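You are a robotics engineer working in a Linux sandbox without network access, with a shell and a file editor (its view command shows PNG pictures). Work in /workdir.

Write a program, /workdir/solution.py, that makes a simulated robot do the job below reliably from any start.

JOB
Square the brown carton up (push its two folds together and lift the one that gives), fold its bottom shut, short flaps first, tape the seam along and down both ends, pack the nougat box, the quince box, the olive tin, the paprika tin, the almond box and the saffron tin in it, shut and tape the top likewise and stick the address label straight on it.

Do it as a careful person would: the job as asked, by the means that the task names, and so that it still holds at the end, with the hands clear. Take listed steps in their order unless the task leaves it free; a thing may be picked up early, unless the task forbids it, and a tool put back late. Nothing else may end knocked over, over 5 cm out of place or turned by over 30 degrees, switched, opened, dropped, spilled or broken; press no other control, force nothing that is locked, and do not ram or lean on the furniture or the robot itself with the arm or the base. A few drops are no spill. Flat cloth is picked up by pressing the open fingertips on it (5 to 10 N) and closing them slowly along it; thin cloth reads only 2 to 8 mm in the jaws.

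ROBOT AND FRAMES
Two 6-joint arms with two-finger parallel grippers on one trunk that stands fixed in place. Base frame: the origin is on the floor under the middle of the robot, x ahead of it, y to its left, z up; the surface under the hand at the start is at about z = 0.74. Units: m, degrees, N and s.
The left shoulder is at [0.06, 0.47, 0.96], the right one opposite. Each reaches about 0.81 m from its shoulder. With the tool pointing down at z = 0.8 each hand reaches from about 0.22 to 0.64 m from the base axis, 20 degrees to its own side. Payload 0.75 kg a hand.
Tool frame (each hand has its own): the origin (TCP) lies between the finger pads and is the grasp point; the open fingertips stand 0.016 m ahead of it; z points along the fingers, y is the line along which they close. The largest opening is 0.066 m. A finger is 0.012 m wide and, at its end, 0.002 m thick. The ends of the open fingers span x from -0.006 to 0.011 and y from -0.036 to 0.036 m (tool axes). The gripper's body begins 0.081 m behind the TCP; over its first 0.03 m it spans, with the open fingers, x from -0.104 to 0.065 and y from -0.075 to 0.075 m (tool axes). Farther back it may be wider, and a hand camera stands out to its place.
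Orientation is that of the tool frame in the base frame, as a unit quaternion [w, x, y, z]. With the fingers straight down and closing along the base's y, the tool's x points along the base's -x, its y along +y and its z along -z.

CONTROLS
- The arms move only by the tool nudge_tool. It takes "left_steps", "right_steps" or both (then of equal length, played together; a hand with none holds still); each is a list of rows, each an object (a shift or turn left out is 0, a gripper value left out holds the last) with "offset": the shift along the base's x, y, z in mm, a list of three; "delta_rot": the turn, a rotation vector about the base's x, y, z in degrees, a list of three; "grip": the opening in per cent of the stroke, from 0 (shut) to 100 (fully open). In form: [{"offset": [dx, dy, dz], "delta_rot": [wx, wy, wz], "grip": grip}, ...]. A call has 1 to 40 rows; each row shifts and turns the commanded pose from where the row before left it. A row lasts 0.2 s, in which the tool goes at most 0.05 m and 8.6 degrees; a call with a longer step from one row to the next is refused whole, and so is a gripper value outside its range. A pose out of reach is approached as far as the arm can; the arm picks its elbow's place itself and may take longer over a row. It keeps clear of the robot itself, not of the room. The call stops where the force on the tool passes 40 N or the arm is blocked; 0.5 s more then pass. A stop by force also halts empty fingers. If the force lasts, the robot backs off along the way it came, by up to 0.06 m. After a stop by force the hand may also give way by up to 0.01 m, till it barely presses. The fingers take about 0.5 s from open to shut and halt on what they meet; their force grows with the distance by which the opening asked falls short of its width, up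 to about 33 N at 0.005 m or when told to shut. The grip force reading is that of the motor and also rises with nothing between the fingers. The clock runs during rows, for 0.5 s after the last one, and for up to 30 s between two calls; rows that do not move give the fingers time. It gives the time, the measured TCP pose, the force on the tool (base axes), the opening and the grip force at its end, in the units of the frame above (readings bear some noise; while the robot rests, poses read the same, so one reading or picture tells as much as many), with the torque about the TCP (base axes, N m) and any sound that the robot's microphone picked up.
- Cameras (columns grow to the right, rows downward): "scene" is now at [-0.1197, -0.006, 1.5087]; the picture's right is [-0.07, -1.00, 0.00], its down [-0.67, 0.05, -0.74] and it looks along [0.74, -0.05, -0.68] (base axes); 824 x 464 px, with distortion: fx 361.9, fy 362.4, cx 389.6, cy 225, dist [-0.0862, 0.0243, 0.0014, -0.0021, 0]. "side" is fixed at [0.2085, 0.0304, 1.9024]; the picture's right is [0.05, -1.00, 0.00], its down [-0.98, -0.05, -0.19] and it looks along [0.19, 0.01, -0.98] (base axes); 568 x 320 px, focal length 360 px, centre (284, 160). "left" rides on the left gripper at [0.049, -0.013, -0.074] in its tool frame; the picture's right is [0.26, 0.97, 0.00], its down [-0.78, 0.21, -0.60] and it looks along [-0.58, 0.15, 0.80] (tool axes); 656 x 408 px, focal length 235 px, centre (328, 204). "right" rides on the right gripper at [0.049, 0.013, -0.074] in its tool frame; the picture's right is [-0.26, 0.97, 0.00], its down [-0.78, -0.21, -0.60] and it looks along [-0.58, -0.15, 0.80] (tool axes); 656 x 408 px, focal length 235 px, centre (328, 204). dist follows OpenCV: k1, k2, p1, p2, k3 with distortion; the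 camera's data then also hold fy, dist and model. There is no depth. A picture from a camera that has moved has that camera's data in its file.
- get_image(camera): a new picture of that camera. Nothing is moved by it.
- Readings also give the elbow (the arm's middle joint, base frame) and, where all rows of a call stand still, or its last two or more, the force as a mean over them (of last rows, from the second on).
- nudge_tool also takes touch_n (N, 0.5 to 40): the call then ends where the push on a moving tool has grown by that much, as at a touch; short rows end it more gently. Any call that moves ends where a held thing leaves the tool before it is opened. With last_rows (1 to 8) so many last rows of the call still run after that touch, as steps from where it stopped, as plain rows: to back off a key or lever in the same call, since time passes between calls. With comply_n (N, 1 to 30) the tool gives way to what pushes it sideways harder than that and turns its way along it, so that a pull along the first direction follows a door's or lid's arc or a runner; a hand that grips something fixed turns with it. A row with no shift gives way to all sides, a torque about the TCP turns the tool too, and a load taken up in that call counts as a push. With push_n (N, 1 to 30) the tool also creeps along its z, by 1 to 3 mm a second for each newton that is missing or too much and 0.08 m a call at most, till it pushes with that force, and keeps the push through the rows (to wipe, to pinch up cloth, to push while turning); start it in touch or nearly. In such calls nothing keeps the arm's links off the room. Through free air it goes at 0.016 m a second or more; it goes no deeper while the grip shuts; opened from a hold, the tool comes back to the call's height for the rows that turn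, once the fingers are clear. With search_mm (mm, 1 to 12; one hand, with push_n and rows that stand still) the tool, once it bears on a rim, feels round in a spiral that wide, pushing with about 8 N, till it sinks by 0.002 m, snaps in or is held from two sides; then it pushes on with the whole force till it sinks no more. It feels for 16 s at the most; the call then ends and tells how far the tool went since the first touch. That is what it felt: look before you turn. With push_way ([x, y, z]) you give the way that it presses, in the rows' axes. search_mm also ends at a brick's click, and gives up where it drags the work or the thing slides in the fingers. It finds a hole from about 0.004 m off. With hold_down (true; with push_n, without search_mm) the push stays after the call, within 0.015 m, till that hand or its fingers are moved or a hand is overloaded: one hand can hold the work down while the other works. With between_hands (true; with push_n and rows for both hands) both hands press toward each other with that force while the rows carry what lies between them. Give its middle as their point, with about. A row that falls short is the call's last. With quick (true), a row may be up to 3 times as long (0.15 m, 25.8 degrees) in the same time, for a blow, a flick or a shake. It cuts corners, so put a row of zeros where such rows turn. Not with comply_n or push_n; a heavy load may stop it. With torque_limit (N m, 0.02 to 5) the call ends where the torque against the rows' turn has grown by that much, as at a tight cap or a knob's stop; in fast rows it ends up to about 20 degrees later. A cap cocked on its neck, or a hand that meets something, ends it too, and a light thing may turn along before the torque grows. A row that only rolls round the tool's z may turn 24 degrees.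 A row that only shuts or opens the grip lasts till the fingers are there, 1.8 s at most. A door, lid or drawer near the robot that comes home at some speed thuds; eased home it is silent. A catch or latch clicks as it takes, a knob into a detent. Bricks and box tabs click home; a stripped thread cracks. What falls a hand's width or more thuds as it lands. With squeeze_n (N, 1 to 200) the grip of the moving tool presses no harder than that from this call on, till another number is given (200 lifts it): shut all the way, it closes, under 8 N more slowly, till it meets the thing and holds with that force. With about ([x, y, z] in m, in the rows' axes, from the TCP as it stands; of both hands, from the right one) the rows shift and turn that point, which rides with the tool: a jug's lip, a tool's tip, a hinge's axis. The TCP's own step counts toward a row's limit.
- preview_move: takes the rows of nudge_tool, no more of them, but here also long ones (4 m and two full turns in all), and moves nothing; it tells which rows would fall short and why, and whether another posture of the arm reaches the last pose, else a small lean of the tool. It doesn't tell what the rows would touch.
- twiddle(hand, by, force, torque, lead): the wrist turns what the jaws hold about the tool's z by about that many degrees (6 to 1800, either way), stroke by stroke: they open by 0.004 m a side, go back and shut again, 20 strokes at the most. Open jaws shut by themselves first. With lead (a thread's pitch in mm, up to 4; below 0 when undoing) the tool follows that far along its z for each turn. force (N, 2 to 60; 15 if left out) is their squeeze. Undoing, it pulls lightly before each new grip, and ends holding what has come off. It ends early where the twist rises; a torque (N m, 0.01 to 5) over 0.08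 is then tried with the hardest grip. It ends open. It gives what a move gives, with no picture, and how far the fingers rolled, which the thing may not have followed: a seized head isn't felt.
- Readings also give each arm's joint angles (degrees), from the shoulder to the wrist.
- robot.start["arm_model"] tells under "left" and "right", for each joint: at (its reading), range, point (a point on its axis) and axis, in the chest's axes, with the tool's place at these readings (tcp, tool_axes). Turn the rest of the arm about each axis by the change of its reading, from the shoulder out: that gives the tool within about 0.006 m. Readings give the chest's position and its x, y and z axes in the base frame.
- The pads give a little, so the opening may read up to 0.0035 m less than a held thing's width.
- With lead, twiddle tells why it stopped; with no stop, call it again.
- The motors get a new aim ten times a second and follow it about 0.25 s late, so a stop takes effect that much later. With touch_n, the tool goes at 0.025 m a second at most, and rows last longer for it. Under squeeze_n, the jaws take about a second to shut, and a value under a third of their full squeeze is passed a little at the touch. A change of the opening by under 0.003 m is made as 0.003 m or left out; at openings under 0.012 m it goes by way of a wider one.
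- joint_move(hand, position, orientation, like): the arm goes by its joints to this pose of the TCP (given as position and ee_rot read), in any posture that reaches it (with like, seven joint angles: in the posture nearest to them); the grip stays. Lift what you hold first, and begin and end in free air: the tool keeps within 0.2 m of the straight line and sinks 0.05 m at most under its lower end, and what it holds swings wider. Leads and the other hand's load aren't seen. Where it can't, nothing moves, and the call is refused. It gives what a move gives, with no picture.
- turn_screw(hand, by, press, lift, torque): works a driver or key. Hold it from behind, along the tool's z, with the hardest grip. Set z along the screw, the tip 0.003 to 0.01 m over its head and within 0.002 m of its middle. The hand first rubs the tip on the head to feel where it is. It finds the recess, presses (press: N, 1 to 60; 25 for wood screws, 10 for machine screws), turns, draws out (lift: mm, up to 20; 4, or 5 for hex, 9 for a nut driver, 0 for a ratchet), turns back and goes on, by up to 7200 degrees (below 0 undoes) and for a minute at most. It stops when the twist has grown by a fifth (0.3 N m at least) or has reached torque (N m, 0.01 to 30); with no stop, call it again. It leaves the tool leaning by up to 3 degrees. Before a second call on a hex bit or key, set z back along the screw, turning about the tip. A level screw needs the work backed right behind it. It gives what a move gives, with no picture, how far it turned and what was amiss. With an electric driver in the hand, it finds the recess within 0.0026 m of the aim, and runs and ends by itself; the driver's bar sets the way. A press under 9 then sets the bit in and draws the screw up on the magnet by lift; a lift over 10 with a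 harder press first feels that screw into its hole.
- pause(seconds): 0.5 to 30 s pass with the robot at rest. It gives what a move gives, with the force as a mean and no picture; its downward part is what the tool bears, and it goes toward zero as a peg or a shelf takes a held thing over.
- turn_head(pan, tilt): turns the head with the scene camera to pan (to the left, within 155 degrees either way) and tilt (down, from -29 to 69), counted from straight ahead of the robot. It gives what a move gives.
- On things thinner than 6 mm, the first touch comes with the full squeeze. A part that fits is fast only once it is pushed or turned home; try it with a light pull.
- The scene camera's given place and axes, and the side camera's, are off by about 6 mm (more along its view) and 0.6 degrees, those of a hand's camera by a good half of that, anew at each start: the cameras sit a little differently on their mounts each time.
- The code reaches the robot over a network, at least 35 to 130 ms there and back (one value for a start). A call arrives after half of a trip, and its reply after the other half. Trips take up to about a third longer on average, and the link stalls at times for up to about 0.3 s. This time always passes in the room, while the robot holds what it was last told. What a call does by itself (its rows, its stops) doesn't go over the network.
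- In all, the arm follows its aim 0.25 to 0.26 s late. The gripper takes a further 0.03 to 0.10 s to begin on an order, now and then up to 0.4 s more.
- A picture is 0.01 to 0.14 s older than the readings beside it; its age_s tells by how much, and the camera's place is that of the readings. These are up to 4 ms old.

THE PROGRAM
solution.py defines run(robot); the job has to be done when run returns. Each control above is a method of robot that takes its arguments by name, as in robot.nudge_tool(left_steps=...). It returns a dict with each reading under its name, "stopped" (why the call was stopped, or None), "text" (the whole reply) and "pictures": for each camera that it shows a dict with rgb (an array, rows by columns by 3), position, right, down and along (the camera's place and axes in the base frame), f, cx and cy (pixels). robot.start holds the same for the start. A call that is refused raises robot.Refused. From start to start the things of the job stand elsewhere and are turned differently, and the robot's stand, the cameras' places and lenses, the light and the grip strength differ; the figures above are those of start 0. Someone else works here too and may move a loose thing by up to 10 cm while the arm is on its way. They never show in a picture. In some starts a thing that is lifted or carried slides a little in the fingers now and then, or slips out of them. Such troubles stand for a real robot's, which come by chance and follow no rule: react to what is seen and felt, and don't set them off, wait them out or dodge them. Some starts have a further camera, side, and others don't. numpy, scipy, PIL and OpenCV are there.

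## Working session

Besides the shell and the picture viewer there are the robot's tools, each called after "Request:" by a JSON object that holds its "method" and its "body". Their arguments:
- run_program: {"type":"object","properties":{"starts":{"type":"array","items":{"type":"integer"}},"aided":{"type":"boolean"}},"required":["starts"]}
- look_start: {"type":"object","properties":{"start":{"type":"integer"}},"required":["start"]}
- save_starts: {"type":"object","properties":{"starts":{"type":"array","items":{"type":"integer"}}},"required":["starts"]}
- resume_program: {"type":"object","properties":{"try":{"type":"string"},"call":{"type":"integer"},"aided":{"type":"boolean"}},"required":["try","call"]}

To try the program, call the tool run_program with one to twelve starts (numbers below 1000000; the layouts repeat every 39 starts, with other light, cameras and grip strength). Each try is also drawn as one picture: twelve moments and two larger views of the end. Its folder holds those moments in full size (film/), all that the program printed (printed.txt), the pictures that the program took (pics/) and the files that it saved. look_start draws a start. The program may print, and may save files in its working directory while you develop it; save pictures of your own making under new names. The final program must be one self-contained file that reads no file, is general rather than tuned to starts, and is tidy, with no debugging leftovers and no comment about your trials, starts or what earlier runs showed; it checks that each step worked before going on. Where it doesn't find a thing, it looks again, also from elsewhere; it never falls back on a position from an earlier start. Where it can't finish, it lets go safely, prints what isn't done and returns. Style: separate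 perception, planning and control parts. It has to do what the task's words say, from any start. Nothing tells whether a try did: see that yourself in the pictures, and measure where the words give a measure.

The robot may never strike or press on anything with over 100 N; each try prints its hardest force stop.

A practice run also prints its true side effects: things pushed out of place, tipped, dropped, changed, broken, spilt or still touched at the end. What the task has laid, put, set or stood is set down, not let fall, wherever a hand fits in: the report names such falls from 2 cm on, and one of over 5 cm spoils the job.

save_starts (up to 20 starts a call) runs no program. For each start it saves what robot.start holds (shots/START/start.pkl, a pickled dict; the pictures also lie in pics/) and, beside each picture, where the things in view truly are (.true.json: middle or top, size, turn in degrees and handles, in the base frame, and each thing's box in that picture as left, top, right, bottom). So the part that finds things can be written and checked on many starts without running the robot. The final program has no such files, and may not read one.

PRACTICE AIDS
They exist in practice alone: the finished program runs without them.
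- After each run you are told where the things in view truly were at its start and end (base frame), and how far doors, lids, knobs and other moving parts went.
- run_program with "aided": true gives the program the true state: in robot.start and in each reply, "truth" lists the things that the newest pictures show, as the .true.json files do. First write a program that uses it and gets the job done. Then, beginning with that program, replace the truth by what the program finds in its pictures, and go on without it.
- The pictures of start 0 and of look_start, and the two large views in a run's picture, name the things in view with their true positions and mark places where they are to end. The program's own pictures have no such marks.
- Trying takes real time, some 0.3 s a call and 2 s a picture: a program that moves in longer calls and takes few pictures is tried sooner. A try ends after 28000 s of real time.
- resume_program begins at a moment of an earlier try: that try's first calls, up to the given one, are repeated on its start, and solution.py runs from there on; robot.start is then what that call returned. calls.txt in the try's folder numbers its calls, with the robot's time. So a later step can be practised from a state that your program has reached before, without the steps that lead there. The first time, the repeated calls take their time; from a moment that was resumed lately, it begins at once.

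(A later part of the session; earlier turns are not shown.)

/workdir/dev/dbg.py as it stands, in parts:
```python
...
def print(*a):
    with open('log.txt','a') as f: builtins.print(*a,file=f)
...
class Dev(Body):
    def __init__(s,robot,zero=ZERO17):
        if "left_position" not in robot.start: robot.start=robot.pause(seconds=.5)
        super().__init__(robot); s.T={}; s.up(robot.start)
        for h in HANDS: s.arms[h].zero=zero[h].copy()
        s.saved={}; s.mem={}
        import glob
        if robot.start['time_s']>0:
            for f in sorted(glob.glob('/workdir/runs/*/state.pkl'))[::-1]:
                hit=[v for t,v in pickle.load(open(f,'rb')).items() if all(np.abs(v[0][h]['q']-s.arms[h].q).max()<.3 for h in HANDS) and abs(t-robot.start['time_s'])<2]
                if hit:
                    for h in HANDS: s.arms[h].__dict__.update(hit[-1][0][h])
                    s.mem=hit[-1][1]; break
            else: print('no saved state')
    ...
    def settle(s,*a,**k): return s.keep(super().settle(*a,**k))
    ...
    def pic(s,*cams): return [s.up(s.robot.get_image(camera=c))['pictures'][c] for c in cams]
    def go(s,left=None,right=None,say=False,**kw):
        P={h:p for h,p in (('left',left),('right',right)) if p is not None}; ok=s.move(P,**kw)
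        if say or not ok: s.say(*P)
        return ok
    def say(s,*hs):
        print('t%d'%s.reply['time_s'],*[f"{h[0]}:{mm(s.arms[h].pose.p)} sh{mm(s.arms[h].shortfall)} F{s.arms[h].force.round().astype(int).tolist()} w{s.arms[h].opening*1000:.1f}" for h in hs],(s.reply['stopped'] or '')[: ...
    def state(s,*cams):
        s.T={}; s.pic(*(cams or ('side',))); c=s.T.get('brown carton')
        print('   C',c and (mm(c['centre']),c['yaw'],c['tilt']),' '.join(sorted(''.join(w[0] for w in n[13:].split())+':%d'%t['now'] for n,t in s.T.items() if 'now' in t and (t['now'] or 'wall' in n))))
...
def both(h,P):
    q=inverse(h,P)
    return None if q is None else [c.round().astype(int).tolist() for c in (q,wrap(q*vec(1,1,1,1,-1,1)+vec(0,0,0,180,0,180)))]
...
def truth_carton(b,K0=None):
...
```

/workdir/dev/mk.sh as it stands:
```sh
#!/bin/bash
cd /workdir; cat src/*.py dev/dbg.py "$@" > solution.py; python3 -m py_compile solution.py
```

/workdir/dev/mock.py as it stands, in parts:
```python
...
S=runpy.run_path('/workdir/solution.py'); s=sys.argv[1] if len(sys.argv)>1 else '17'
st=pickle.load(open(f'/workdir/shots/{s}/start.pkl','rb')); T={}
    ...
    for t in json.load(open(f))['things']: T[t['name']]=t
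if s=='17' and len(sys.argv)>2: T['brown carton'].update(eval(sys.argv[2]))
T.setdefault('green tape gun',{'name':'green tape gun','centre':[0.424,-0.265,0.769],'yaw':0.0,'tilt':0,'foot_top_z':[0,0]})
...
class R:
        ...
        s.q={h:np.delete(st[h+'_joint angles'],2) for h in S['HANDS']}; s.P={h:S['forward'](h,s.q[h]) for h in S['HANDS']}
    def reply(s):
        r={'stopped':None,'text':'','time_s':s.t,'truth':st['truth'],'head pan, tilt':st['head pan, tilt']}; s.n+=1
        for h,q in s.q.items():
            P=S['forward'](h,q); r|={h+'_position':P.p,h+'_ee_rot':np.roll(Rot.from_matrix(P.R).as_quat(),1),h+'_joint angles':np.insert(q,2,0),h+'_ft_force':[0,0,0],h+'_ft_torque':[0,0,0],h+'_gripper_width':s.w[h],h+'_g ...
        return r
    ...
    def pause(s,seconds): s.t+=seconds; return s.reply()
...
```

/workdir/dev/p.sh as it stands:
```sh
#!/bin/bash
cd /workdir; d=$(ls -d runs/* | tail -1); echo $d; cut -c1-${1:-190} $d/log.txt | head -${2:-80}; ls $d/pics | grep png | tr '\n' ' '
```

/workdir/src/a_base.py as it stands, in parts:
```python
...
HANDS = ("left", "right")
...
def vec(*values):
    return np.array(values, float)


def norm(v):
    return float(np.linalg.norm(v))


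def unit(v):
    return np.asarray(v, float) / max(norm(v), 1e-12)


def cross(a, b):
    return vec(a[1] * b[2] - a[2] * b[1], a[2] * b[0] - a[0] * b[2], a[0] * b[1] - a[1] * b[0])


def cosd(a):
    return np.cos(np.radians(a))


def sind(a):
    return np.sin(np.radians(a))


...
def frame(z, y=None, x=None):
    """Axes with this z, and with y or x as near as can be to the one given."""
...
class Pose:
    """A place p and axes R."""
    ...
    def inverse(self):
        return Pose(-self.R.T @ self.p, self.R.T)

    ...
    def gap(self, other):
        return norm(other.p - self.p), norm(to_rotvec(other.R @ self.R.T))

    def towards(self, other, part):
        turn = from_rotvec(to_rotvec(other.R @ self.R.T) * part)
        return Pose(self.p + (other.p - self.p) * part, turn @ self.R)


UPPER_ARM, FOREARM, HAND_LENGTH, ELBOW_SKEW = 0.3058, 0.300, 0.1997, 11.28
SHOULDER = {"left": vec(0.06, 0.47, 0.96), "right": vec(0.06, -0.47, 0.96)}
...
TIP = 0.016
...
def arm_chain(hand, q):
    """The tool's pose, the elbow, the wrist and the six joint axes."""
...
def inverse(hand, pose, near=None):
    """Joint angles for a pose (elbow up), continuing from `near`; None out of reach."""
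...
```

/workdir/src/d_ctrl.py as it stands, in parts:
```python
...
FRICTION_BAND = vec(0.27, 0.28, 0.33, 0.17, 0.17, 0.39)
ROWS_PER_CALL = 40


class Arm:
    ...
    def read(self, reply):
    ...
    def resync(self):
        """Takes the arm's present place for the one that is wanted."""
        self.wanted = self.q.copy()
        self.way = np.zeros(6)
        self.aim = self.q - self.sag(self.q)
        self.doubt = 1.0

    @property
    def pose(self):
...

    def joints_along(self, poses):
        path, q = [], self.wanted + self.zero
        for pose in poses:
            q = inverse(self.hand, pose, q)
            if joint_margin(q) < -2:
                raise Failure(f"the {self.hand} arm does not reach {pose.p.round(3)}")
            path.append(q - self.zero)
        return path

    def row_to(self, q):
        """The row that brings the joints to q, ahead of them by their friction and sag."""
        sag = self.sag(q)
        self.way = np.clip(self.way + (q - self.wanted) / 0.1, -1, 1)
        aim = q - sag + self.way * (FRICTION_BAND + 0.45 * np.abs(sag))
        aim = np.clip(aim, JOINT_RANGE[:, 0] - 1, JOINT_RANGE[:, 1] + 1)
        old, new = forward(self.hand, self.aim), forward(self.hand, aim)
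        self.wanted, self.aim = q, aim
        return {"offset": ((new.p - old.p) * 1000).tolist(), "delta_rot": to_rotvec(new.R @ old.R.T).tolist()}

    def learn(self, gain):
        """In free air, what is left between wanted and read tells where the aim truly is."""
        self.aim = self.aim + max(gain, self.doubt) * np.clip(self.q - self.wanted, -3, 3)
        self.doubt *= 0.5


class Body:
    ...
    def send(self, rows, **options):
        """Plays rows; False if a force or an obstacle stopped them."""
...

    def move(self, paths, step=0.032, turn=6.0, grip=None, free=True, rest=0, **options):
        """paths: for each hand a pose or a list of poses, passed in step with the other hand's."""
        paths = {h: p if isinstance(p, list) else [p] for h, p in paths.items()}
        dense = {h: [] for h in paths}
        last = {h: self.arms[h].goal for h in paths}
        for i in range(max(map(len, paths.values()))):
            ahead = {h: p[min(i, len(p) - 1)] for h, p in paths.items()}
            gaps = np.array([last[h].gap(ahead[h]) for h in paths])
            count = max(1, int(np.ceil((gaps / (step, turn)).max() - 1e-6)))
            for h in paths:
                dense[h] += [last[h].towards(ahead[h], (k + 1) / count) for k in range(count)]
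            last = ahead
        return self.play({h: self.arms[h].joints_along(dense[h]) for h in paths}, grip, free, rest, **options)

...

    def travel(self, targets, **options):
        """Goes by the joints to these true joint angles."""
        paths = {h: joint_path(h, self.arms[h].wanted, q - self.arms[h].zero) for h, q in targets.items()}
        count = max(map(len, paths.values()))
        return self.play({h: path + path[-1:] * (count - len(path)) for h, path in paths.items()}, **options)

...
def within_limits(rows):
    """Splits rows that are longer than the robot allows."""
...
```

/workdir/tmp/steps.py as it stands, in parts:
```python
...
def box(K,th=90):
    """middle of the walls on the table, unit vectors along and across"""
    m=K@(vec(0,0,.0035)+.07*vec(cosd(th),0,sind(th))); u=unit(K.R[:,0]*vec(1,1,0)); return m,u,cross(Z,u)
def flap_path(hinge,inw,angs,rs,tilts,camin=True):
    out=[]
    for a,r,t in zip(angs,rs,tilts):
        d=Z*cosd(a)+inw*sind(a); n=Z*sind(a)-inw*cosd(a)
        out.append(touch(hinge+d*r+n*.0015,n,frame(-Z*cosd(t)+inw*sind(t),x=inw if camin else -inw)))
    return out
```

```bash
cd /workdir && python3 - <<'E'
import re
s=open('src/d_ctrl.py').read()
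s=s.replace('''ROWS_PER_CALL = 40
''','''COMPLIANCE = vec(0.8, 0.26, 0.27, 1.0, 0.45, 3.0)  # degrees per N m
ROWS_PER_CALL = 40
NO_PUSH = np.zeros(6)


def wrench(force, lever=(0, 0, 0)):
    """A force that the tool exerts at this offset from the TCP, with its torque."""
    return np.r_[force, cross(lever, force)]
''')
s=s.replace('''        self.aim = self.q - self.sag(self.q)
        self.doubt = 1.0
''','''        self.aim = self.q - self.sag(self.q)
        self.push, self.extra = NO_PUSH, np.zeros(6)
        self.doubt = 1.0
''')
s=s.replace('''    def joints_along(self, poses):''','''    def give(self, q, push):
        """How far each joint yields while the tool exerts this force and torque."""
        tool, elbow, wrist, axes = arm_chain(self.hand, q)
        origins = (SHOULDER[self.hand], SHOULDER[self.hand], elbow, wrist, wrist, wrist)
        return COMPLIANCE * [axis @ (cross(tool.p - o, push[:3]) + push[3:]) for axis, o in zip(axes, origins)]

    def joints_along(self, poses):''')
s=s.replace('''    def row_to(self, q):
        """The row that brings the joints to q, ahead of them by their friction and sag."""
        sag = self.sag(q)
''','''    def row_to(self, q):
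        """The row that brings the joints to q, ahead of them by their friction, sag and load."""
        sag = self.sag(q)
''')
s=s.replace('''        aim = q - sag + self.way * (FRICTION_BAND + 0.45 * np.abs(sag))
''','''        aim = q - sag + self.way * (FRICTION_BAND + 0.45 * np.abs(sag)) + self.give(q, self.push) + self.extra
''')
a=s.index('    def move(self'); b_=s.index('    def travel(self')
s=s[:a]+'''    def move(self, paths, push=None, step=0.032, turn=6.0, **options):
        """paths: for each hand a pose or a list of poses, passed in step with the other hand's.

        push: for each hand what the tool is to exert there (likewise one or a list); else it stays.
        """
        def listed(item):
            return item if isinstance(item, list) else [item]

        stops = {h: listed(p) for h, p in paths.items()}
        pushes = {h: [np.r_[f, 0, 0, 0][:6] for f in listed((push or {}).get(h, self.arms[h].push))] for h in paths}
        last = {h: (self.arms[h].goal, self.arms[h].push) for h in paths}
        poses, loads = {h: [] for h in paths}, {h: [] for h in paths}
        for i in range(max(map(len, [*stops.values(), *pushes.values()]))):
            ahead = {h: (stops[h][min(i, len(stops[h]) - 1)], pushes[h][min(i, len(pushes[h]) - 1)]) for h in paths}
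            gaps = np.array([(*last[h][0].gap(ahead[h][0]), norm(ahead[h][1] - last[h][1])) for h in paths])
            count = max(1, int(np.ceil((gaps / (step, turn, 4.0)).max() - 1e-6)))
            for h, part in itertools.product(paths, np.arange(1, count + 1) / count):
                poses[h].append(last[h][0].towards(ahead[h][0], part))
                loads[h].append(last[h][1] + (ahead[h][1] - last[h][1]) * part)
            last = ahead
        return self.play({h: self.arms[h].joints_along(poses[h]) for h in paths}, loads, **options)

    def play(self, joints, loads=None, grip=None, free=True, rest=0, **options):
        """free: the move ends in free air, so that what contact added to the aim is dropped."""
        rows = {h: [] for h in joints}
        for h, path in joints.items():
            arm = self.arms[h]
            for i, q in enumerate(path):
                arm.push = loads[h][i] if loads else arm.push
                arm.extra = arm.extra * (1 - free / min(3 - min(i, 2), len(path) - i))
                rows[h].append(arm.row_to(q))
            rows[h] += [{} for _ in range(rest)]
        rows = within_limits(rows)
        for h, opening in (grip or {}).items():
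            rows[h][0]["grip"] = float(np.clip(opening / 0.066 * 100, 0, 100))
        done = self.send(rows, **options)
        if done and free:
            for h in joints:
                self.arms[h].learn(0.35)
        return done

    def insist(self, *hands, gain=1.0, limit=2.0):
        """Against something springy: leads the aim further by what the joints still lack."""
        for h in hands:
            arm = self.arms[h]
            arm.extra = arm.extra + gain * np.clip(arm.wanted - arm.q, -limit, limit)
        return self.play({h: [self.arms[h].wanted] for h in hands}, free=False)

'''+s[b_:]
open('src/d_ctrl.py','w').write(s)
s=open('dev/dbg.py').read()
s=s.replace("for h in HANDS: s.arms[h].__dict__.update(hit[-1][0][h])","for h in HANDS: s.arms[h].__dict__.update(hit[-1][0][h])")
open('dev/dbg.py','w').write(s)
E
cat > tmp/e.py <<'E'
def flap_push(hinge,inw,angs,rs,tilts,tq,camin=True):
    P=flap_path(hinge,inw,angs,rs,tilts,camin)
    return P,[wrench(-(Z*sind(a)-inw*cosd(a))*t/r,p.R[:,2]*TIP) for a,r,p,t in zip(angs,rs,P,tq)]
def run(robot):
    b=Dev(robot); K,th,fl=truth_carton(b); m,u,w=box(K,th)
    def paths(A,k=1): 
        r=np.interp(A,(0,90,135),(.052,.052,.052)); t=np.interp(A,(0,100),(40,13)); tq=np.interp(A,(0,40,135),(0,.2,.3))*k
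        L,R=[flap_push(m+Z*.045+s*u*.107,-s*u,A,r,t,tq) for s in (-1,1)]
        return dict(left=L[0],right=R[0],push={'left':L[1],'right':R[1]})
    p=paths([0]); L,R=p['left'],p['right']
    b.travel({h:inverse(h,P) for h,P in (('left',L[0]-u*.05+Z*.04),('right',R[0]+u*.05+Z*.04))},grip={h:.03 for h in HANDS}); b.go(L[0]-u*.01,R[0]+u*.01); b.settle(*HANDS)
    for A in ((0,15,30),(45,60,75,90),(105,120),(135,)):
        b.go(**paths(A),step=.01,free=False,say=True); truth_carton(b)
    b.insist(*HANDS); b.say(*HANDS); truth_carton(b); b.pic('left')
    b.go(**paths((120,100,80,60),0),step=.01,free=False,say=True); truth_carton(b)
    b.go(b.left.goal-u*.03+Z*.07,b.right.goal+u*.03+Z*.07); truth_carton(b); robot.pause(seconds=10); truth_carton(b)
E
dev/mk.sh tmp/steps.py tmp/e.py && python3 dev/mock.py 17 | cut -c1-150
```

```text
mock ok 13 calls 27 s hull {} []
```

Request:
{"method": "resume_program", "body": {"try": "040_start17", "call": 64, "aided": true}}

```text
start 17: the program ran to its end; ended at 138 s after 32 calls; force stops 1, the hardest at 41 N; side effects: none; picture: runs/043_start17/film.png
truly, at the start (base frame, m): brown carton middle [0.406, 0.068, 0.742], turned -90.0 degrees; nougat box middle [0.415, 0.449, 0.762], turned 79.0 degrees; brown carton inside top [0.363, 0.068, 0.813], turned -90.0 degrees; quince box middle [0.484, 0.383, 0.767], turned 79.0 degrees; olive tin middle [0.503, 0.485, 0.765], turned 79.0 degrees; paprika tin middle [0.56, 0.358, 0.77], turned 79.0 degrees; almond box middle [0.582, 0.469, 0.768], turned 79.0 degrees; saffron tin middle [0.634, 0.401, 0.762], turned 79.0 degrees; address label middle [0.437, -0.415, 0.815], turned -90.0 degrees; brown carton back bottom flap middle [0.322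, -0.072, 0.751], turned to 0.0 degrees (shut 90.0, open 0.0); brown carton front bottom flap middle [0.322, 0.068, 0.742], turned to 0.0 degrees (shut 90.0, open 0.0); brown carton left bottom flap middle [0.326, 0.103, 0.748], turned to 0.0 degrees (shut 90.0, open 0.0); brown carton back wall middle [0.405, -0.072, 0.751], turned to 178.0 degrees (shut 90.0, open 0.0); brown carton left wall middle [0.406, 0.103, 0.748], turned to 2.0 degrees (shut 90.0, open 0.0); goods board middle [0.513, 0.43, 0.745], turned 79.0 degrees; brown carton back top flap middle [0.489, -0.072, 0.751], turned to 0.0 degrees (shut 90.0, open 0.0)
truly, at the end (base frame, m): brown carton middle [0.318, 0.003, 0.859], turned -89.0 degrees; nougat box middle [0.415, 0.449, 0.762], turned 79.0 degrees; brown carton inside top [0.39, 0.004, 0.901], turned -89.0 degrees; quince box middle [0.484, 0.383, 0.767], turned 79.0 degrees; olive tin middle [0.503, 0.485, 0.765], turned 79.0 degrees; paprika tin middle [0.56, 0.358, 0.77], turned 79.0 degrees; almond box middle [0.582, 0.469, 0.768], turned 79.0 degrees; saffron tin middle [0.634, 0.401, 0.762], turned 79.0 degrees; address label middle [0.437, -0.415, 0.815], turned -90.0 degrees; brown carton right bottom flap middle [0.392, -0.075, 0.922], turned to 57.4 degrees (shut 90.0, open 0.0); brown carton left bottom flap middle [0.387, 0.079, 0.923], turned to 57.2 degrees (shut 90.0, open 0.0); brown carton back bottom flap middle [0.461, 0.001, 0.943], turned to 0.7 degrees (shut 90.0, open 0.0); brown carton front bottom flap middle [0.318, 0.003, 0.943], turned to 0.7 degrees (shut 90.0, open 0.0); brown carton right wall middle [0.392, -0.105, 0.859], turned to 88.1 degrees (shut 90.0, open 0.0); brown carton left wall middle [0.388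, 0.109, 0.859], turned to 88.1 degrees (shut 90.0, open 0.0); brown carton back wall middle [0.461, 0.001, 0.859], turned to 91.9 degrees (shut 90.0, open 0.0)
truly, parts that move: brown carton back bottom flap turns from 90 (shut) to 0 (open) degrees: 0 at the start, 0 to 0.7 on the way, 0.7 at the end; brown carton front bottom flap turns from 90 (shut) to 0 (open) degrees: 0 at the start, 0 to 1.2 on the way, 0.7 at the end; brown carton left bottom flap turns from 90 (shut) to 0 (open) degrees: 0 at the start, 0 to 103.7 on the way, 57.2 at the end; brown carton back wall turns from 90 (shut) to 0 (open) degrees: 178 at the start, 91.8 to 178 on the way, 91.9 at the end; brown carton left wall turns from 90 (shut) to 0 (open) degrees: 2 at the start, 2 to 88.2 on the way, 88.1 at the end; brown carton back top flap turns from 90 (shut) to 0 (open) degrees: 0 at the start, 0 to 0 on the way, 0 at the end; brown carton right bottom flap turns from 90 (shut) to 0 (open) degrees: -0 at the start, -0 to 104.1 on the way, 57.4 at the end; brown carton right wall turns from 90 (shut) to 0 (open) degrees: 88.2 at the start, 88.1 to 88.2 on the way, 88.1 at the end
```

```bash
cd /workdir && dev/p.sh
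```

```text
runs/043_start17
   K mid [393, 2, 859] u -90 v [0.0, -0.0, -1.0] th 88.2 fb:1 err 1 7
t116 l:[395, 101, 963] sh[-2, -3, 1] F[-2, 7, 1] w29.9 r:[397, -98, 963] sh[-4, 3, 1] F[-3, -7, 1] w30.4  
   K mid [392, 2, 859] u -89 v [0.0, -0.0, -1.0] th 88.1 fb:1 lb:26 rb:26 err 1 8
t119 l:[394, 66, 921] sh[-1, -3, 2] F[-3, 4, 3] w29.9 r:[396, -63, 919] sh[-3, 3, 3] F[-1, -4, 4] w30.4  
   K mid [391, 2, 859] u -89 v [0.0, -0.0, -1.0] th 88.1 fb:1 lb:90 rb:93 err 1 8
t120 l:[396, 66, 911] sh[-3, 0, -11] F[1, -2, 21] w29.9 r:[398, -63, 911] sh[-5, 1, -11] F[3, 5, 22] w30.4  
   K mid [392, 2, 859] u -89 v [0.0, -0.0, -1.0] th 88.1 lb:103 rb:103 err 1 8
t122 l:[394, 65, 912] sh[-1, 7, -24] F[2, -8, 25] w29.9 r:[396, -62, 913] sh[-4, -6, -24] F[3, 8, 26] w30.4  
   K mid [391, 2, 859] u -89 v [-0.0, -0.0, -1.0] th 88.1 lb:101 rb:101 err 1 8
t123 l:[394, 65, 912] sh[0, 0, 0] F[-1, 1, 2] w29.9 r:[396, -62, 913] sh[0, 0, 0] F[0, 0, 1] w30.4 stopped in row 1 (left hand): the force on the tool passed its limit at 41 N (the readings 
   K mid [391, 2, 859] u -89 v [0.0, -0.0, -1.0] th 88.1 lb:101 rb:101 err 1 8
t125 l:[393, 74, 944] sh[1, -1, 2] F[3, -3, 1] w29.9 r:[393, -72, 943] sh[0, 2, 3] F[4, 3, 0] w30.4  
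   K mid [390, 2, 859] u -89 v [0.0, 0.0, -1.0] th 88.1 lb:61 rb:61 err 1 8
   K mid [390, 2, 859] u -89 v [0.0, 0.0, -1.0] th 88.1 lb:57 rb:57 err 1 8
   K mid [390, 2, 859] u -89 v [0.0, 0.0, -1.0] th 88.1 lb:57 rb:57 err 1 8
081_scene.png 082_side.png 083_scene.png 091_side.png 092_scene.png 094_side.png 095_scene.png 097_side.png 098_scene.png 100_side.png 101_scene.png 103_side.png 104_scene.png 105_left.png 107_side.png 108_scene.png 110_side.png 111_scene.png 114_side.png 115_scene.png 
```

```bash
cd /workdir && cat > dev/crop.py <<'E'
"""crop.py out cols scale x0 y0 x1 y1 files  (box applies to scene pictures; others are fitted)"""
import sys
from PIL import Image, ImageDraw
out,cols,k=sys.argv[1],int(sys.argv[2]),float(sys.argv[3]); box=list(map(int,sys.argv[4:8])); F=sys.argv[8:]
w,h=int((box[2]-box[0])*k),int((box[3]-box[1])*k); W=Image.new('RGB',(w*cols,h*((len(F)+cols-1)//cols)))
for i,f in enumerate(F):
    im=Image.open(f).convert('RGB')
    if 'scene' in f or 'film' in f: im=im.crop(box).resize((w,h),Image.LANCZOS)
    else:
        s=min(w/im.width,h/im.height); im=im.resize((int(im.width*s),int(im.height*s)),Image.LANCZOS)
    d=ImageDraw.Draw(im); d.rectangle((0,0,90,12),fill=(0,0,0)); d.text((2,0),f.split('/')[-1][:-4],fill=(255,255,0)); W.paste(im,(w*(i%cols),h*(i//cols)))
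W.save(out)
E
P=runs/043_start17/pics; python3 dev/crop.py tmp/a.png 2 2.2 200 0 500 220 $P/101_scene.png $P/105_left.png
```

```text
(no output)
```

View /workdir/tmp/a.png

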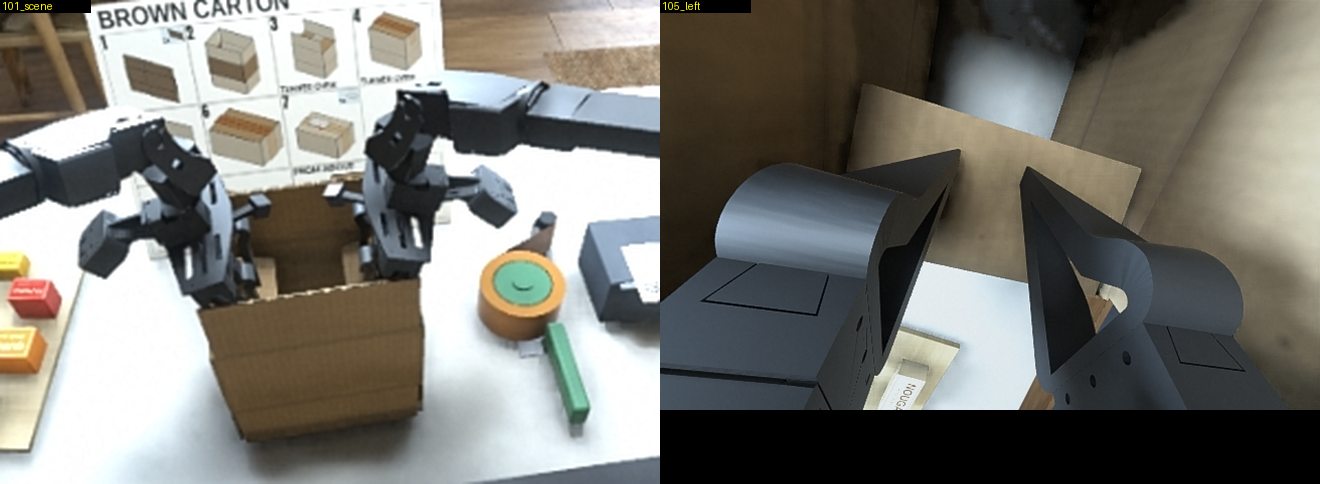

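```bash
cd /workdir && tail -3 runs/043_start17/calls.txt && cat >> tmp/steps.py <<'E'

def within_reach(hand,point,z,span=.575):
    """z leant away from the shoulder until the wrist is within reach"""
    away=unit((point-SHOULDER[hand])*vec(1,1,0)); z=unit(z)
    for _ in range(60):
        if norm(point-z*(HAND_LENGTH+TIP)-SHOULDER[hand])<span: break
        z=unit(z+away*.02)
    return z
def fold_path(hand,hinge,inw,angs,tilt=(35,12),side=0,r=.052,tq=.3,x=None):
    own=unit(cross(Z,inw)); own*=np.sign(own@(SHOULDER[hand]-hinge)); P=[];F=[]
    for a in angs:
        d=Z*cosd(a)+inw*sind(a); n=Z*sind(a)-inw*cosd(a); t=np.interp(a,(0,100),tilt); p=hinge+d*r+n*.0015
        z=within_reach(hand,p,-Z*cosd(t)+inw*sind(t)-own*np.tan(np.radians(side)))
        R=frame(z,x=inw if x is None else x); P.append(Pose(p-R@vec(.0025,0,TIP)+n*(.0085*abs(n@R[:,0])+.002*abs(n@R[:,1])),R)); F.append(wrench(-n*np.interp(a,(0,45),(0,tq))/r,z*TIP))
    return P,F
def pair(L,R): return dict(left=L[0],right=R[0],push={'left':L[1],'right':R[1]})
E
cat > tmp/e.py <<'E'
def run(robot):
    b=Dev(robot); K,th,fl=truth_carton(b); m,u,w=box(K,th); w=w*np.sign(w[0]); u=u*np.sign(u[1])
    def paths(A,tq=.4): return pair(fold_path('left',m+Z*.049-w*.0715+u*.04,w,A,(35,10),25,tq=tq,x=-u),fold_path('right',m+Z*.049+w*.0715-u*.04,-w,A,(15,0),30,tq=tq,x=u))
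    p=paths([0]); L,R=p['left'][0],p['right'][0]; print(both('left',L),both('right',R))
    b.travel({h:inverse(h,P) for h,P in (('left',L-w*.02+Z*.05+u*.03),('right',R+w*.02+Z*.05-u*.05))},grip={h:0 for h in HANDS}); b.go(L-w*.015,R+w*.015); b.settle(*HANDS)
    for A in ((0,10),(20,),(35,),(50,),(70,),(90,)):
        ok=b.go(**paths(A),step=.008,free=False,say=True); truth_carton(b)
        if not ok: break
    b.insist(*HANDS); b.say(*HANDS); truth_carton(b); b.pic('left')
    b.go(**paths((80,60,40),0),step=.01,free=False,say=True)
    b.go(b.left.goal+u*.06+Z*.04,b.right.goal-u*.06+Z*.04); truth_carton(b)
E
dev/mk.sh tmp/steps.py tmp/e.py && python3 dev/mock.py 17 | cut -c1-150
```

```text
94 138.0 s pause
95 138.1 s get_image
96 138.2 s get_imageTraceback (most recent call last):
  File "/workdir/dev/mock.py", line 37, in <module>
    os.makedirs('/tmp/mock',exist_ok=True); os.chdir('/tmp/mock'); open('log.txt','w').close(); r=R(); S['run'](r); print('mock ok',r.n,'calls',round(r.t),'s','hull',r.warn, [l.strip()[:150] for l in open('log.txt') if l.startswith(('none','!!'))])
                                                                                                       ~~~~~~~~^^^
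  File "/workdir/solution.py", line 587, in run
    ok=b.go(**paths(A),step=.008,free=False,say=True); truth_carton(b)
  File "/workdir/solution.py", line 456, in go
    P={h:p for h,p in (('left',left),('right',right)) if p is not None}; ok=s.move(P,**kw)
                                                                            ~~~~~~^^^^^^^^
  File "/workdir/solution.py", line 360, in move
    return self.play({h: self.arms[h].joints_along(poses[h]) for h in paths}, loads, **options)
                         ~~~~~~~~~~~~~~~~~~~~~~~~~^^^^^^^^^^
  File "/workdir/solution.py", line 293, in joints_along
    raise Failure(f"the {self.hand} arm does not reach {pose.p.round(3)}")
<run_path>.Failure: the left arm does not reach [0.3 0.  0.9]
```

```bash
cd /workdir && python3 - <<'E'
s=open('dev/mock.py').read()
s=s.replace("if s=='17' and len(sys.argv)>2: T['brown carton'].update(eval(sys.argv[2]))","""if len(sys.argv)>2:
    x,y,yaw,up=eval(sys.argv[2]); Rm=S['rot_z'](yaw)@S['rot_x'](90*up); K=S['Pose'](np.array([x,y,.859 if up<0 else .7925])-Rm@np.array([0,0,.0735]),Rm)
    for n in [n for n in T if n.startswith('brown')]: del T[n]
    for n,c in S['panels'](90,{}).items(): T[n]={'name':n,'centre':K@c,'yaw':yaw,'tilt':0,**({} if n=='brown carton' else {'now':0 if 'flap' in n else 90})}""")
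s=s.replace("    def reply(s):","""        if len(sys.argv)>3:
            A=pickle.load(open(glob.glob(f'/workdir/runs/{sys.argv[3]}*/state.pkl')[0],'rb')); A=A[max(t for t in A if len(sys.argv)<5 or t<=float(sys.argv[4]))][0]
            s.q={h:A[h]['q'] for h in A}; s.P={h:S['forward'](h,s.q[h]) for h in S['HANDS']}; s.n=0; st.update(s.reply())
    def reply(s):""")
open('dev/mock.py','w').write(s)
E
python3 dev/mock.py 17 ".39,0,-89,-1" 043 2>&1| tail -1 | cut -c1-150; head -3 /tmp/mock/log.txt
```

```text
<run_path>.Failure: the left arm does not reach [0.3 0.1 1. ]
   K mid [390, 0, 859] u -89 v [0.0, 0.0, -1.0] th 90  err 0 12
[[68, 7, 109, -39, 32, 178], [68, 7, 109, 141, -32, -2]] [[35, 42, 48, 33, 81, 125], [35, 42, 48, -147, -81, -55]]
```

```bash
cd /workdir && sed -i 's/tq=tq,x=-u)/tq=tq,x=u)/; s/tq=tq,x=u))$/tq=tq,x=-u))/' tmp/e.py && grep -n "def paths" tmp/e.py && dev/mk.sh tmp/steps.py tmp/e.py && python3 dev/mock.py 17 ".39,0,-89,-1" 043 2>&1| tail -1 | cut -c1-150; head -3 /tmp/mock/log.txt
```

```text
3:    def paths(A,tq=.4): return pair(fold_path('left',m+Z*.049-w*.0715+u*.04,w,A,(35,10),25,tq=tq,x=u),fold_path('right',m+Z*.049+w*.0715-u*.04,-w,A,(15,0),30,tq=tq,x=-u))
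mock ok 15 calls 20 s hull {} []
   K mid [390, 0, 859] u -89 v [0.0, 0.0, -1.0] th 90  err 0 12
[[68, 8, 107, -38, 33, -2], [68, 8, 107, 142, -33, 178]] [[35, 43, 46, 33, 81, -54], [35, 43, 46, -147, -81, 126]]
t11 l:[324, 43, 972] sh[-11, 0, 2] F[0, 0, 0] w0.0 r:[451, -41, 984] sh[11, -4, -9] F[0, 0, 0] w0.0  
```

Request:
{"method": "resume_program", "body": {"try": "043_start17", "call": 96, "aided": true}}

```text
start 17: the program ran to its end; ended at 162 s after 32 calls; force stops 2, the hardest at 42 N; side effects: none; picture: runs/044_start17/film.png
truly, at the start (base frame, m): brown carton middle [0.406, 0.068, 0.742], turned -90.0 degrees; nougat box middle [0.415, 0.449, 0.762], turned 79.0 degrees; brown carton inside top [0.363, 0.068, 0.813], turned -90.0 degrees; quince box middle [0.484, 0.383, 0.767], turned 79.0 degrees; olive tin middle [0.503, 0.485, 0.765], turned 79.0 degrees; paprika tin middle [0.56, 0.358, 0.77], turned 79.0 degrees; almond box middle [0.582, 0.469, 0.768], turned 79.0 degrees; saffron tin middle [0.634, 0.401, 0.762], turned 79.0 degrees; address label middle [0.437, -0.415, 0.815], turned -90.0 degrees; brown carton back bottom flap middle [0.322, -0.072, 0.751], turned to 0.0 degrees (shut 90.0, open 0.0); brown carton front bottom flap middle [0.322, 0.068, 0.742], turned to 0.0 degrees (shut 90.0, open 0.0); brown carton left bottom flap middle [0.326, 0.103, 0.748], turned to 0.0 degrees (shut 90.0, open 0.0); brown carton back wall middle [0.405, -0.072, 0.751], turned to 178.0 degrees (shut 90.0, open 0.0); brown carton left wall middle [0.406, 0.103, 0.748], turned to 2.0 degrees (shut 90.0, open 0.0); goods board middle [0.513, 0.43, 0.745], turned 79.0 degrees; brown carton back top flap middle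 [0.489, -0.072, 0.751], turned to 0.0 degrees (shut 90.0, open 0.0)
truly, at the end (base frame, m): brown carton middle [0.334, 0.063, 0.859], turned -135.0 degrees; nougat box middle [0.415, 0.449, 0.762], turned 79.0 degrees; brown carton inside top [0.385, 0.012, 0.901], turned -135.0 degrees; quince box middle [0.484, 0.383, 0.767], turned 79.0 degrees; olive tin middle [0.503, 0.485, 0.765], turned 79.0 degrees; paprika tin middle [0.56, 0.358, 0.77], turned 79.0 degrees; almond box middle [0.582, 0.469, 0.768], turned 79.0 degrees; saffron tin middle [0.634, 0.401, 0.762], turned 79.0 degrees; address label middle [0.437, -0.415, 0.815], turned -90.0 degrees; brown carton front bottom flap middle [0.335, 0.062, 0.943], turned to 1.5 degrees (shut 90.0, open 0.0); brown carton back bottom flap middle [0.434, -0.039, 0.943], turned to 1.1 degrees (shut 90.0, open 0.0); brown carton left bottom flap middle [0.439, 0.066, 0.923], turned to 57.0 degrees (shut 90.0, open 0.0); brown carton right bottom flap middle [0.33, -0.043, 0.923], turned to 57.1 degrees (shut 90.0, open 0.0); brown carton back wall middle [0.435, -0.04, 0.859], turned to 90.7 degrees (shut 90.0, open 0.0); brown carton left wall middle [0.46, 0.087, 0.859], turned to 89.3 degrees (shut 90.0, open 0.0); brown carton right wall middle [0.309, -0.064, 0.859], turned to 89.3 degrees (shut 90.0, open 0.0)
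truly, parts that move: brown carton back bottom flap turns from 90 (shut) to 0 (open) degrees: 0 at the start, 0 to 5.4 on the way, 1.1 at the end; brown carton front bottom flap turns from 90 (shut) to 0 (open) degrees: 0 at the start, 0 to 5.5 on the way, 1.5 at the end; brown carton left bottom flap turns from 90 (shut) to 0 (open) degrees: 0 at the start, 0 to 103.7 on the way, 57 at the end; brown carton back wall turns from 90 (shut) to 0 (open) degrees: 178 at the start, 88.4 to 178 on the way, 90.7 at the end; brown carton left wall turns from 90 (shut) to 0 (open) degrees: 2 at the start, 2 to 91.6 on the way, 89.3 at the end; brown carton back top flap turns from 90 (shut) to 0 (open) degrees: 0 at the start, 0 to 0 on the way, 0 at the end; brown carton right bottom flap turns from 90 (shut) to 0 (open) degrees: -0 at the start, -0 to 104.1 on the way, 57.1 at the end; brown carton right wall turns from 90 (shut) to 0 (open) degrees: 88.2 at the start, 88.1 to 91.6 on the way, 89.3 at the end
```

```bash
cd /workdir && dev/p.sh
```

```text
runs/044_start17
no saved state
   K mid [390, 2, 859] u -89 v [0.0, 0.0, -1.0] th 88.1 lb:57 rb:57 err 1 8
[[68, 7, 108, -39, 33, -2], [68, 7, 108, 141, -33, 178]] [[36, 42, 48, 34, 80, -55], [36, 42, 48, -146, -80, 125]]
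t149 l:[314, 47, 971] sh[-2, -1, 2] F[-4, 3, 0] w0.0 r:[463, -43, 978] sh[-2, 1, -3] F[-1, -4, -1] w0.0  
   K mid [390, 3, 859] u -97 v [-0.0, 0.0, -1.0] th 91.6 bb:2 fb:2 lb:57 rb:57 err 1 8
t150 l:[324, 49, 968] sh[-2, -3, 4] F[-4, 6, 0] w0.0 r:[459, -48, 977] sh[-6, 6, -3] F[10, 2, 2] w0.0  
   K mid [394, 4, 859] u -102 v [-0.0, -0.0, -1.0] th 89.9 bb:5 fb:5 lb:57 rb:57 err 1 8
t151 l:[329, 44, 964] sh[7, 1, 4] F[-12, 8, 4] w0.0 r:[458, -57, 977] sh[-18, 14, -8] F[14, 0, 5] w0.0  
   K mid [396, -2, 859] u -106 v [0.0, 0.0, -1.0] th 89.9 bb:5 fb:5 lb:57 rb:57 err 1 8
t153 l:[332, 41, 954] sh[16, 5, 6] F[-15, 7, 6] w0.0 r:[457, -65, 977] sh[-29, 22, -16] F[17, -1, 10] w0.0  
   K mid [398, -7, 859] u -109 v [-0.0, -0.0, -1.0] th 89.9 bb:5 fb:5 lb:57 rb:57 err 1 8
t154 l:[341, 38, 952] sh[19, 8, -7] F[-19, 14, 19] w0.0 r:[460, -73, 977] sh[-44, 29, -30] F[20, -3, 16] w0.0  
   K mid [403, -11, 859] u -111 v [0.0, -0.0, -1.0] th 89.9 bb:5 fb:5 lb:57 rb:57 err 1 8
t155 l:[350, 35, 952] sh[16, 11, -23] F[-18, 17, 25] w0.0 r:[469, -76, 977] sh[-58, 33, -48] F[24, -1, 25] w0.0  
   K mid [412, -15, 858] u -112 v [0.0, -0.0, -1.0] th 89.9 bb:5 fb:5 lb:57 rb:57 err 1 8
t156 l:[353, 35, 953] sh[0, 0, 0] F[0, 2, 2] w0.0 r:[471, -80, 976] sh[0, 0, 0] F[0, -2, 1] w0.0 stopped in row 1 (left hand): the force on the tool passed its limit at 42 N (the readings 
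   K mid [413, -16, 859] u -113 v [-0.01, 0.0, -1.0] th 89.9 bb:4 fb:5 lb:57 rb:57 err 1 8
t160 l:[330, 46, 954] sh[9, -1, 12] F[-1, -1, -2] w0.0 r:[457, -59, 969] sh[-21, 16, -3] F[1, -7, 2] w0.0  
   K mid [384, 12, 859] u -135 v [0.0, -0.0, -1.0] th 89.3 bb:1 fb:1 lb:57 rb:57 err 1 8
118_scene.png 119_side.png 120_scene.png 127_side.png 128_scene.png 130_side.png 131_scene.png 133_side.png 134_scene.png 136_side.png 137_scene.png 139_side.png 140_scene.png 142_side.png 143_scene.png 145_side.png 146_scene.png 147_left.png 150_side.png 151_scene.png 
```

```bash
cd /workdir && cat > tmp/e.py <<'E'
def run(robot):
    b=Dev(robot); K,th,fl=truth_carton(b); m,u,w=box(K,th); u=u*np.sign(u[1])
    def paths(A,r=.022,tq=.22): return pair(*[fold_path(h,m+Z*.045+s*u*.1065,-s*u,A,(20,5),0,r,tq) for h,s in (('left',1),('right',-1))])
    p=paths([45],tq=0); L,R=p['left'][0],p['right'][0]; print(both('left',L),both('right',R))
    b.go(L+u*.02+Z*.05,R-u*.02+Z*.05,grip={h:.03 for h in HANDS}); b.go(L,R); b.settle(*HANDS)
    for A in ((60,75,90),(100,),(110,),(120,),(130,)):
        ok=b.go(**paths(A),step=.005,free=False,say=True); truth_carton(b)
        if not ok: break
    b.go(**paths((100,80,60,40),tq=0),step=.01,free=False,say=True)
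    b.go(b.left.goal+u*.03+Z*.06,b.right.goal-u*.03+Z*.06); truth_carton(b)
E
sed -i 's/if robot.start\[.time_s.\]>0:/if robot.start["time_s"]>0:/; s/abs(t-robot.start\[.time_s.\])<2\]/-2<robot.start["time_s"]-t<40]/' dev/dbg.py
dev/mk.sh tmp/steps.py tmp/e.py && python3 dev/mock.py 17 ".39,0,-89,-1" 043 2>&1| tail -1 | cut -c1-150
```

```text
mock ok 13 calls 12 s hull {} []
```

Request:
{"method": "resume_program", "body": {"try": "043_start17", "call": 96, "aided": true}}

```text
start 17: the program ran to its end; ended at 152 s after 26 calls; force stops 0; side effects: none; picture: runs/045_start17/film.png
truly, at the start (base frame, m): brown carton middle [0.406, 0.068, 0.742], turned -90.0 degrees; nougat box middle [0.415, 0.449, 0.762], turned 79.0 degrees; brown carton inside top [0.363, 0.068, 0.813], turned -90.0 degrees; quince box middle [0.484, 0.383, 0.767], turned 79.0 degrees; olive tin middle [0.503, 0.485, 0.765], turned 79.0 degrees; paprika tin middle [0.56, 0.358, 0.77], turned 79.0 degrees; almond box middle [0.582, 0.469, 0.768], turned 79.0 degrees; saffron tin middle [0.634, 0.401, 0.762], turned 79.0 degrees; address label middle [0.437, -0.415, 0.815], turned -90.0 degrees; brown carton back bottom flap middle [0.322, -0.072, 0.751], turned to 0.0 degrees (shut 90.0, open 0.0); brown carton front bottom flap middle [0.322, 0.068, 0.742], turned to 0.0 degrees (shut 90.0, open 0.0); brown carton left bottom flap middle [0.326, 0.103, 0.748], turned to 0.0 degrees (shut 90.0, open 0.0); brown carton back wall middle [0.405, -0.072, 0.751], turned to 178.0 degrees (shut 90.0, open 0.0); brown carton left wall middle [0.406, 0.103, 0.748], turned to 2.0 degrees (shut 90.0, open 0.0); goods board middle [0.513, 0.43, 0.745], turned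 79.0 degrees; brown carton back top flap middle [0.489, -0.072, 0.751], turned to 0.0 degrees (shut 90.0, open 0.0)
truly, at the end (base frame, m): brown carton middle [0.32, 0.002, 0.859], turned -89.0 degrees; nougat box middle [0.415, 0.449, 0.762], turned 79.0 degrees; brown carton inside top [0.391, 0.003, 0.901], turned -89.0 degrees; quince box middle [0.484, 0.383, 0.767], turned 79.0 degrees; olive tin middle [0.503, 0.485, 0.765], turned 79.0 degrees; paprika tin middle [0.56, 0.358, 0.77], turned 79.0 degrees; almond box middle [0.582, 0.469, 0.768], turned 79.0 degrees; saffron tin middle [0.634, 0.401, 0.762], turned 79.0 degrees; address label middle [0.437, -0.415, 0.815], turned -90.0 degrees; brown carton right bottom flap middle [0.394, -0.07, 0.912], turned to 76.4 degrees (shut 90.0, open 0.0); brown carton left bottom flap middle [0.389, 0.074, 0.913], turned to 74.5 degrees (shut 90.0, open 0.0); brown carton right wall middle [0.394, -0.105, 0.859], turned to 88.8 degrees (shut 90.0, open 0.0); brown carton left wall middle [0.389, 0.109, 0.859], turned to 88.8 degrees (shut 90.0, open 0.0); brown carton front bottom flap middle [0.32, 0.002, 0.943], turned to 0.8 degrees (shut 90.0, open 0.0); brown carton back bottom flap middle [0.464, 0.002, 0.943], turned to -0.5 degrees (shut 90.0, open 0.0); brown carton back wall middle [0.463, 0.002, 0.859], turned to 91.2 degrees (shut 90.0, open 0.0)
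truly, parts that move: brown carton back bottom flap turns from 90 (shut) to 0 (open) degrees: 0 at the start, -0.5 to 0.7 on the way, -0.5 at the end; brown carton front bottom flap turns from 90 (shut) to 0 (open) degrees: 0 at the start, 0 to 0.8 on the way, 0.8 at the end; brown carton left bottom flap turns from 90 (shut) to 0 (open) degrees: 0 at the start, 0 to 134.8 on the way, 74.5 at the end; brown carton back wall turns from 90 (shut) to 0 (open) degrees: 178 at the start, 91.2 to 178 on the way, 91.2 at the end; brown carton left wall turns from 90 (shut) to 0 (open) degrees: 2 at the start, 2 to 88.8 on the way, 88.8 at the end; brown carton back top flap turns from 90 (shut) to 0 (open) degrees: 0 at the start, 0 to 0 on the way, 0 at the end; brown carton right bottom flap turns from 90 (shut) to 0 (open) degrees: 57.4 at the start, 57.4 to 139.1 on the way, 76.4 at the end; brown carton right wall turns from 90 (shut) to 0 (open) degrees: 88.1 at the start, 88.1 to 88.8 on the way, 88.8 at the end
```

```bash
cd /workdir && dev/p.sh
```

```text
runs/045_start17
no saved state
   K mid [390, 2, 859] u -89 v [0.0, 0.0, -1.0] th 88.1 lb:57 rb:57 err 1 8
[[44, 22, 83, 10, 65, 132], [44, 22, 83, -170, -65, -48]] [[44, 24, 81, 11, 66, 130], [44, 24, 81, -169, -66, -50]]
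t144 l:[389, 91, 916] sh[-1, -1, 6] F[-4, 4, 9] w29.9 r:[393, -91, 918] sh[-2, 4, 4] F[-3, -4, 12] w30.2  
   K mid [393, 3, 859] u -89 v [-0.0, -0.0, -1.0] th 88.3 lb:109 rb:106 err 1 8
t145 l:[390, 92, 914] sh[-2, -2, 6] F[-3, 2, 8] w29.9 r:[394, -91, 917] sh[-3, 5, 3] F[-3, -3, 12] w30.2  
   K mid [394, 3, 859] u -89 v [-0.0, 0.0, -1.0] th 88.3 lb:115 rb:113 err 1 8
t146 l:[390, 93, 910] sh[-2, -3, 7] F[0, -2, 12] w29.9 r:[394, -92, 913] sh[-3, 6, 4] F[1, 4, 14] w30.4  
   K mid [394, 2, 859] u -89 v [-0.0, 0.0, -1.0] th 88.7 lb:129 rb:133 err 1 8
t147 l:[387, 90, 905] sh[1, 0, 9] F[2, -5, 9] w29.9 r:[385, -86, 903] sh[7, 0, 11] F[0, 5, 13] w30.4  
   K mid [394, 2, 859] u -89 v [-0.0, -0.0, -1.0] th 88.8 lb:134 rb:139 err 1 8
t148 l:[387, 90, 905] sh[1, 0, 6] F[2, -10, 12] w29.9 r:[385, -86, 904] sh[6, -1, 7] F[1, 8, 14] w30.4  
   K mid [394, 2, 859] u -89 v [-0.0, -0.0, -1.0] th 88.8 lb:134 rb:137 err 1 8
t151 l:[387, 103, 940] sh[1, 2, 0] F[4, -3, 0] w29.9 r:[390, -102, 938] sh[1, 1, 2] F[4, 4, -1] w30.4  
   K mid [392, 2, 859] u -89 v [-0.0, -0.0, -1.0] th 88.8 lb:74 rb:76 err 1 8
119_scene.png 120_side.png 121_scene.png 128_side.png 129_scene.png 131_side.png 132_scene.png 134_side.png 135_scene.png 137_side.png 138_scene.png 140_side.png 141_scene.png 144_side.png 145_scene.png 
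```

```bash
cd /workdir && tail -1 runs/045_start17/calls.txt && cat > tmp/e.py <<'E'
def run(robot):
    b=Dev(robot); K,th,fl=truth_carton(b); m,u,w=box(K,th); u=u*np.sign(u[1])
    def paths(A,r=.024,tq=.15): return pair(*[fold_path(h,m+Z*.045+s*u*.1065,-s*u,A,(20,5),0,r,tq) for h,s in (('left',1),('right',-1))])
    p=paths([55],tq=0); L,R=p['left'][0],p['right'][0]
    b.go(L+u*.01+Z*.03,R-u*.01+Z*.03,grip={h:.03 for h in HANDS}); b.go(L,R); b.settle(*HANDS)
    for hold in (0,10,30):
        b.go(**paths((75,90,105,120,130)),step=.005,free=False,say=True)
        if hold: robot.pause(seconds=hold)
        truth_carton(b)
        b.go(**paths((100,80,55),tq=0),step=.01,free=False); truth_carton(b)
    b.go(b.left.goal+u*.03+Z*.06,b.right.goal-u*.03+Z*.06); robot.pause(seconds=20); truth_carton(b)
E
python3 - <<'E'
s=open('/workdir/dev/dbg.py').read()
i=s.index('hit=['); print(s[i:i+260])
E
dev/mk.sh tmp/steps.py tmp/e.py && python3 dev/mock.py 17 ".39,0,-89,-1" 045 2>&1| tail -1 | cut -c1-150
```

```text
122 152.4 s get_image
hit=[v for t,v in pickle.load(open(f,'rb')).items() if all(np.abs(v[0][h]['q']-s.arms[h].q).max()<.3 for h in HANDS) and -2<robot.start["time_s"]-t<40]
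                if hit:
                    for h in HANDS: s.arms[h].__dict__.update(hit[-1][0][h])
       
mock ok 16 calls 76 s hull {} []
```

```bash
cd /workdir && sed -i "s/s.arms\[h\].q).max()<.3 for/s.arms[h].q).max()<1 for/" dev/dbg.py && dev/mk.sh tmp/steps.py tmp/e.py && ls -la runs/043_start17/state.pkl runs/045_start17/state.pkl
```

```text
-rw-r--r-- 1 agent agent 14344 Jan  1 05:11 runs/043_start17/state.pkl
-rw-r--r-- 1 agent agent 14448 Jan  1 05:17 runs/045_start17/state.pkl
```

Request:
{"method": "resume_program", "body": {"try": "045_start17", "call": 122, "aided": true}}

```text
start 17: the program ran to its end; ended at 233 s after 31 calls; force stops 0; side effects: none; picture: runs/046_start17/film.png
truly, at the start (base frame, m): brown carton middle [0.406, 0.068, 0.742], turned -90.0 degrees; nougat box middle [0.415, 0.449, 0.762], turned 79.0 degrees; brown carton inside top [0.363, 0.068, 0.813], turned -90.0 degrees; quince box middle [0.484, 0.383, 0.767], turned 79.0 degrees; olive tin middle [0.503, 0.485, 0.765], turned 79.0 degrees; paprika tin middle [0.56, 0.358, 0.77], turned 79.0 degrees; almond box middle [0.582, 0.469, 0.768], turned 79.0 degrees; saffron tin middle [0.634, 0.401, 0.762], turned 79.0 degrees; address label middle [0.437, -0.415, 0.815], turned -90.0 degrees; brown carton back bottom flap middle [0.322, -0.072, 0.751], turned to 0.0 degrees (shut 90.0, open 0.0); brown carton front bottom flap middle [0.322, 0.068, 0.742], turned to 0.0 degrees (shut 90.0, open 0.0); brown carton left bottom flap middle [0.326, 0.103, 0.748], turned to 0.0 degrees (shut 90.0, open 0.0); brown carton back wall middle [0.405, -0.072, 0.751], turned to 178.0 degrees (shut 90.0, open 0.0); brown carton left wall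 middle [0.406, 0.103, 0.748], turned to 2.0 degrees (shut 90.0, open 0.0); goods board middle [0.513, 0.43, 0.745], turned 79.0 degrees; brown carton back top flap middle [0.489, -0.072, 0.751], turned to 0.0 degrees (shut 90.0, open 0.0)
truly, at the end (base frame, m): brown carton middle [0.32, 0.0, 0.859], turned -89.0 degrees; nougat box middle [0.415, 0.449, 0.762], turned 79.0 degrees; brown carton inside top [0.392, 0.002, 0.901], turned -89.0 degrees; quince box middle [0.484, 0.383, 0.767], turned 79.0 degrees; olive tin middle [0.503, 0.485, 0.765], turned 79.0 degrees; paprika tin middle [0.56, 0.358, 0.77], turned 79.0 degrees; almond box middle [0.582, 0.469, 0.768], turned 79.0 degrees; saffron tin middle [0.634, 0.401, 0.762], turned 79.0 degrees; address label middle [0.437, -0.415, 0.815], turned -90.0 degrees; brown carton right bottom flap middle [0.394, -0.07, 0.908], turned to 82.0 degrees (shut 90.0, open 0.0); brown carton left bottom flap middle [0.39, 0.072, 0.907], turned to 84.3 degrees (shut 90.0, open 0.0); brown carton right wall middle [0.395, -0.106, 0.859], turned to 89.2 degrees (shut 90.0, open 0.0); brown carton left wall middle [0.39, 0.108, 0.859], turned to 89.2 degrees (shut 90.0, open 0.0); brown carton back bottom flap middle [0.464, 0.002, 0.943], turned to -0.5 degrees (shut 90.0, open 0.0); brown carton front bottom flap middle [0.32, 0.0, 0.943], turned to 0.1 degrees (shut 90.0, open 0.0); brown carton back wall middle [0.464, 0.002, 0.859], turned to 90.8 degrees (shut 90.0, open 0.0)
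truly, parts that move: brown carton back bottom flap turns from 90 (shut) to 0 (open) degrees: 0 at the start, -0.5 to 0.7 on the way, -0.5 at the end; brown carton front bottom flap turns from 90 (shut) to 0 (open) degrees: 0 at the start, 0 to 0.8 on the way, 0.1 at the end; brown carton left bottom flap turns from 90 (shut) to 0 (open) degrees: 0 at the start, 0 to 140.1 on the way, 84.3 at the end; brown carton back wall turns from 90 (shut) to 0 (open) degrees: 178 at the start, 90.7 to 178 on the way, 90.8 at the end; brown carton left wall turns from 90 (shut) to 0 (open) degrees: 2 at the start, 2 to 89.3 on the way, 89.2 at the end; brown carton back top flap turns from 90 (shut) to 0 (open) degrees: 0 at the start, 0 to 0 on the way, 0 at the end; brown carton right bottom flap turns from 90 (shut) to 0 (open) degrees: 57.4 at the start, 57.4 to 139.1 on the way, 82 at the end; brown carton right wall turns from 90 (shut) to 0 (open) degrees: 88.1 at the start, 88.1 to 89.3 on the way, 89.2 at the end
```

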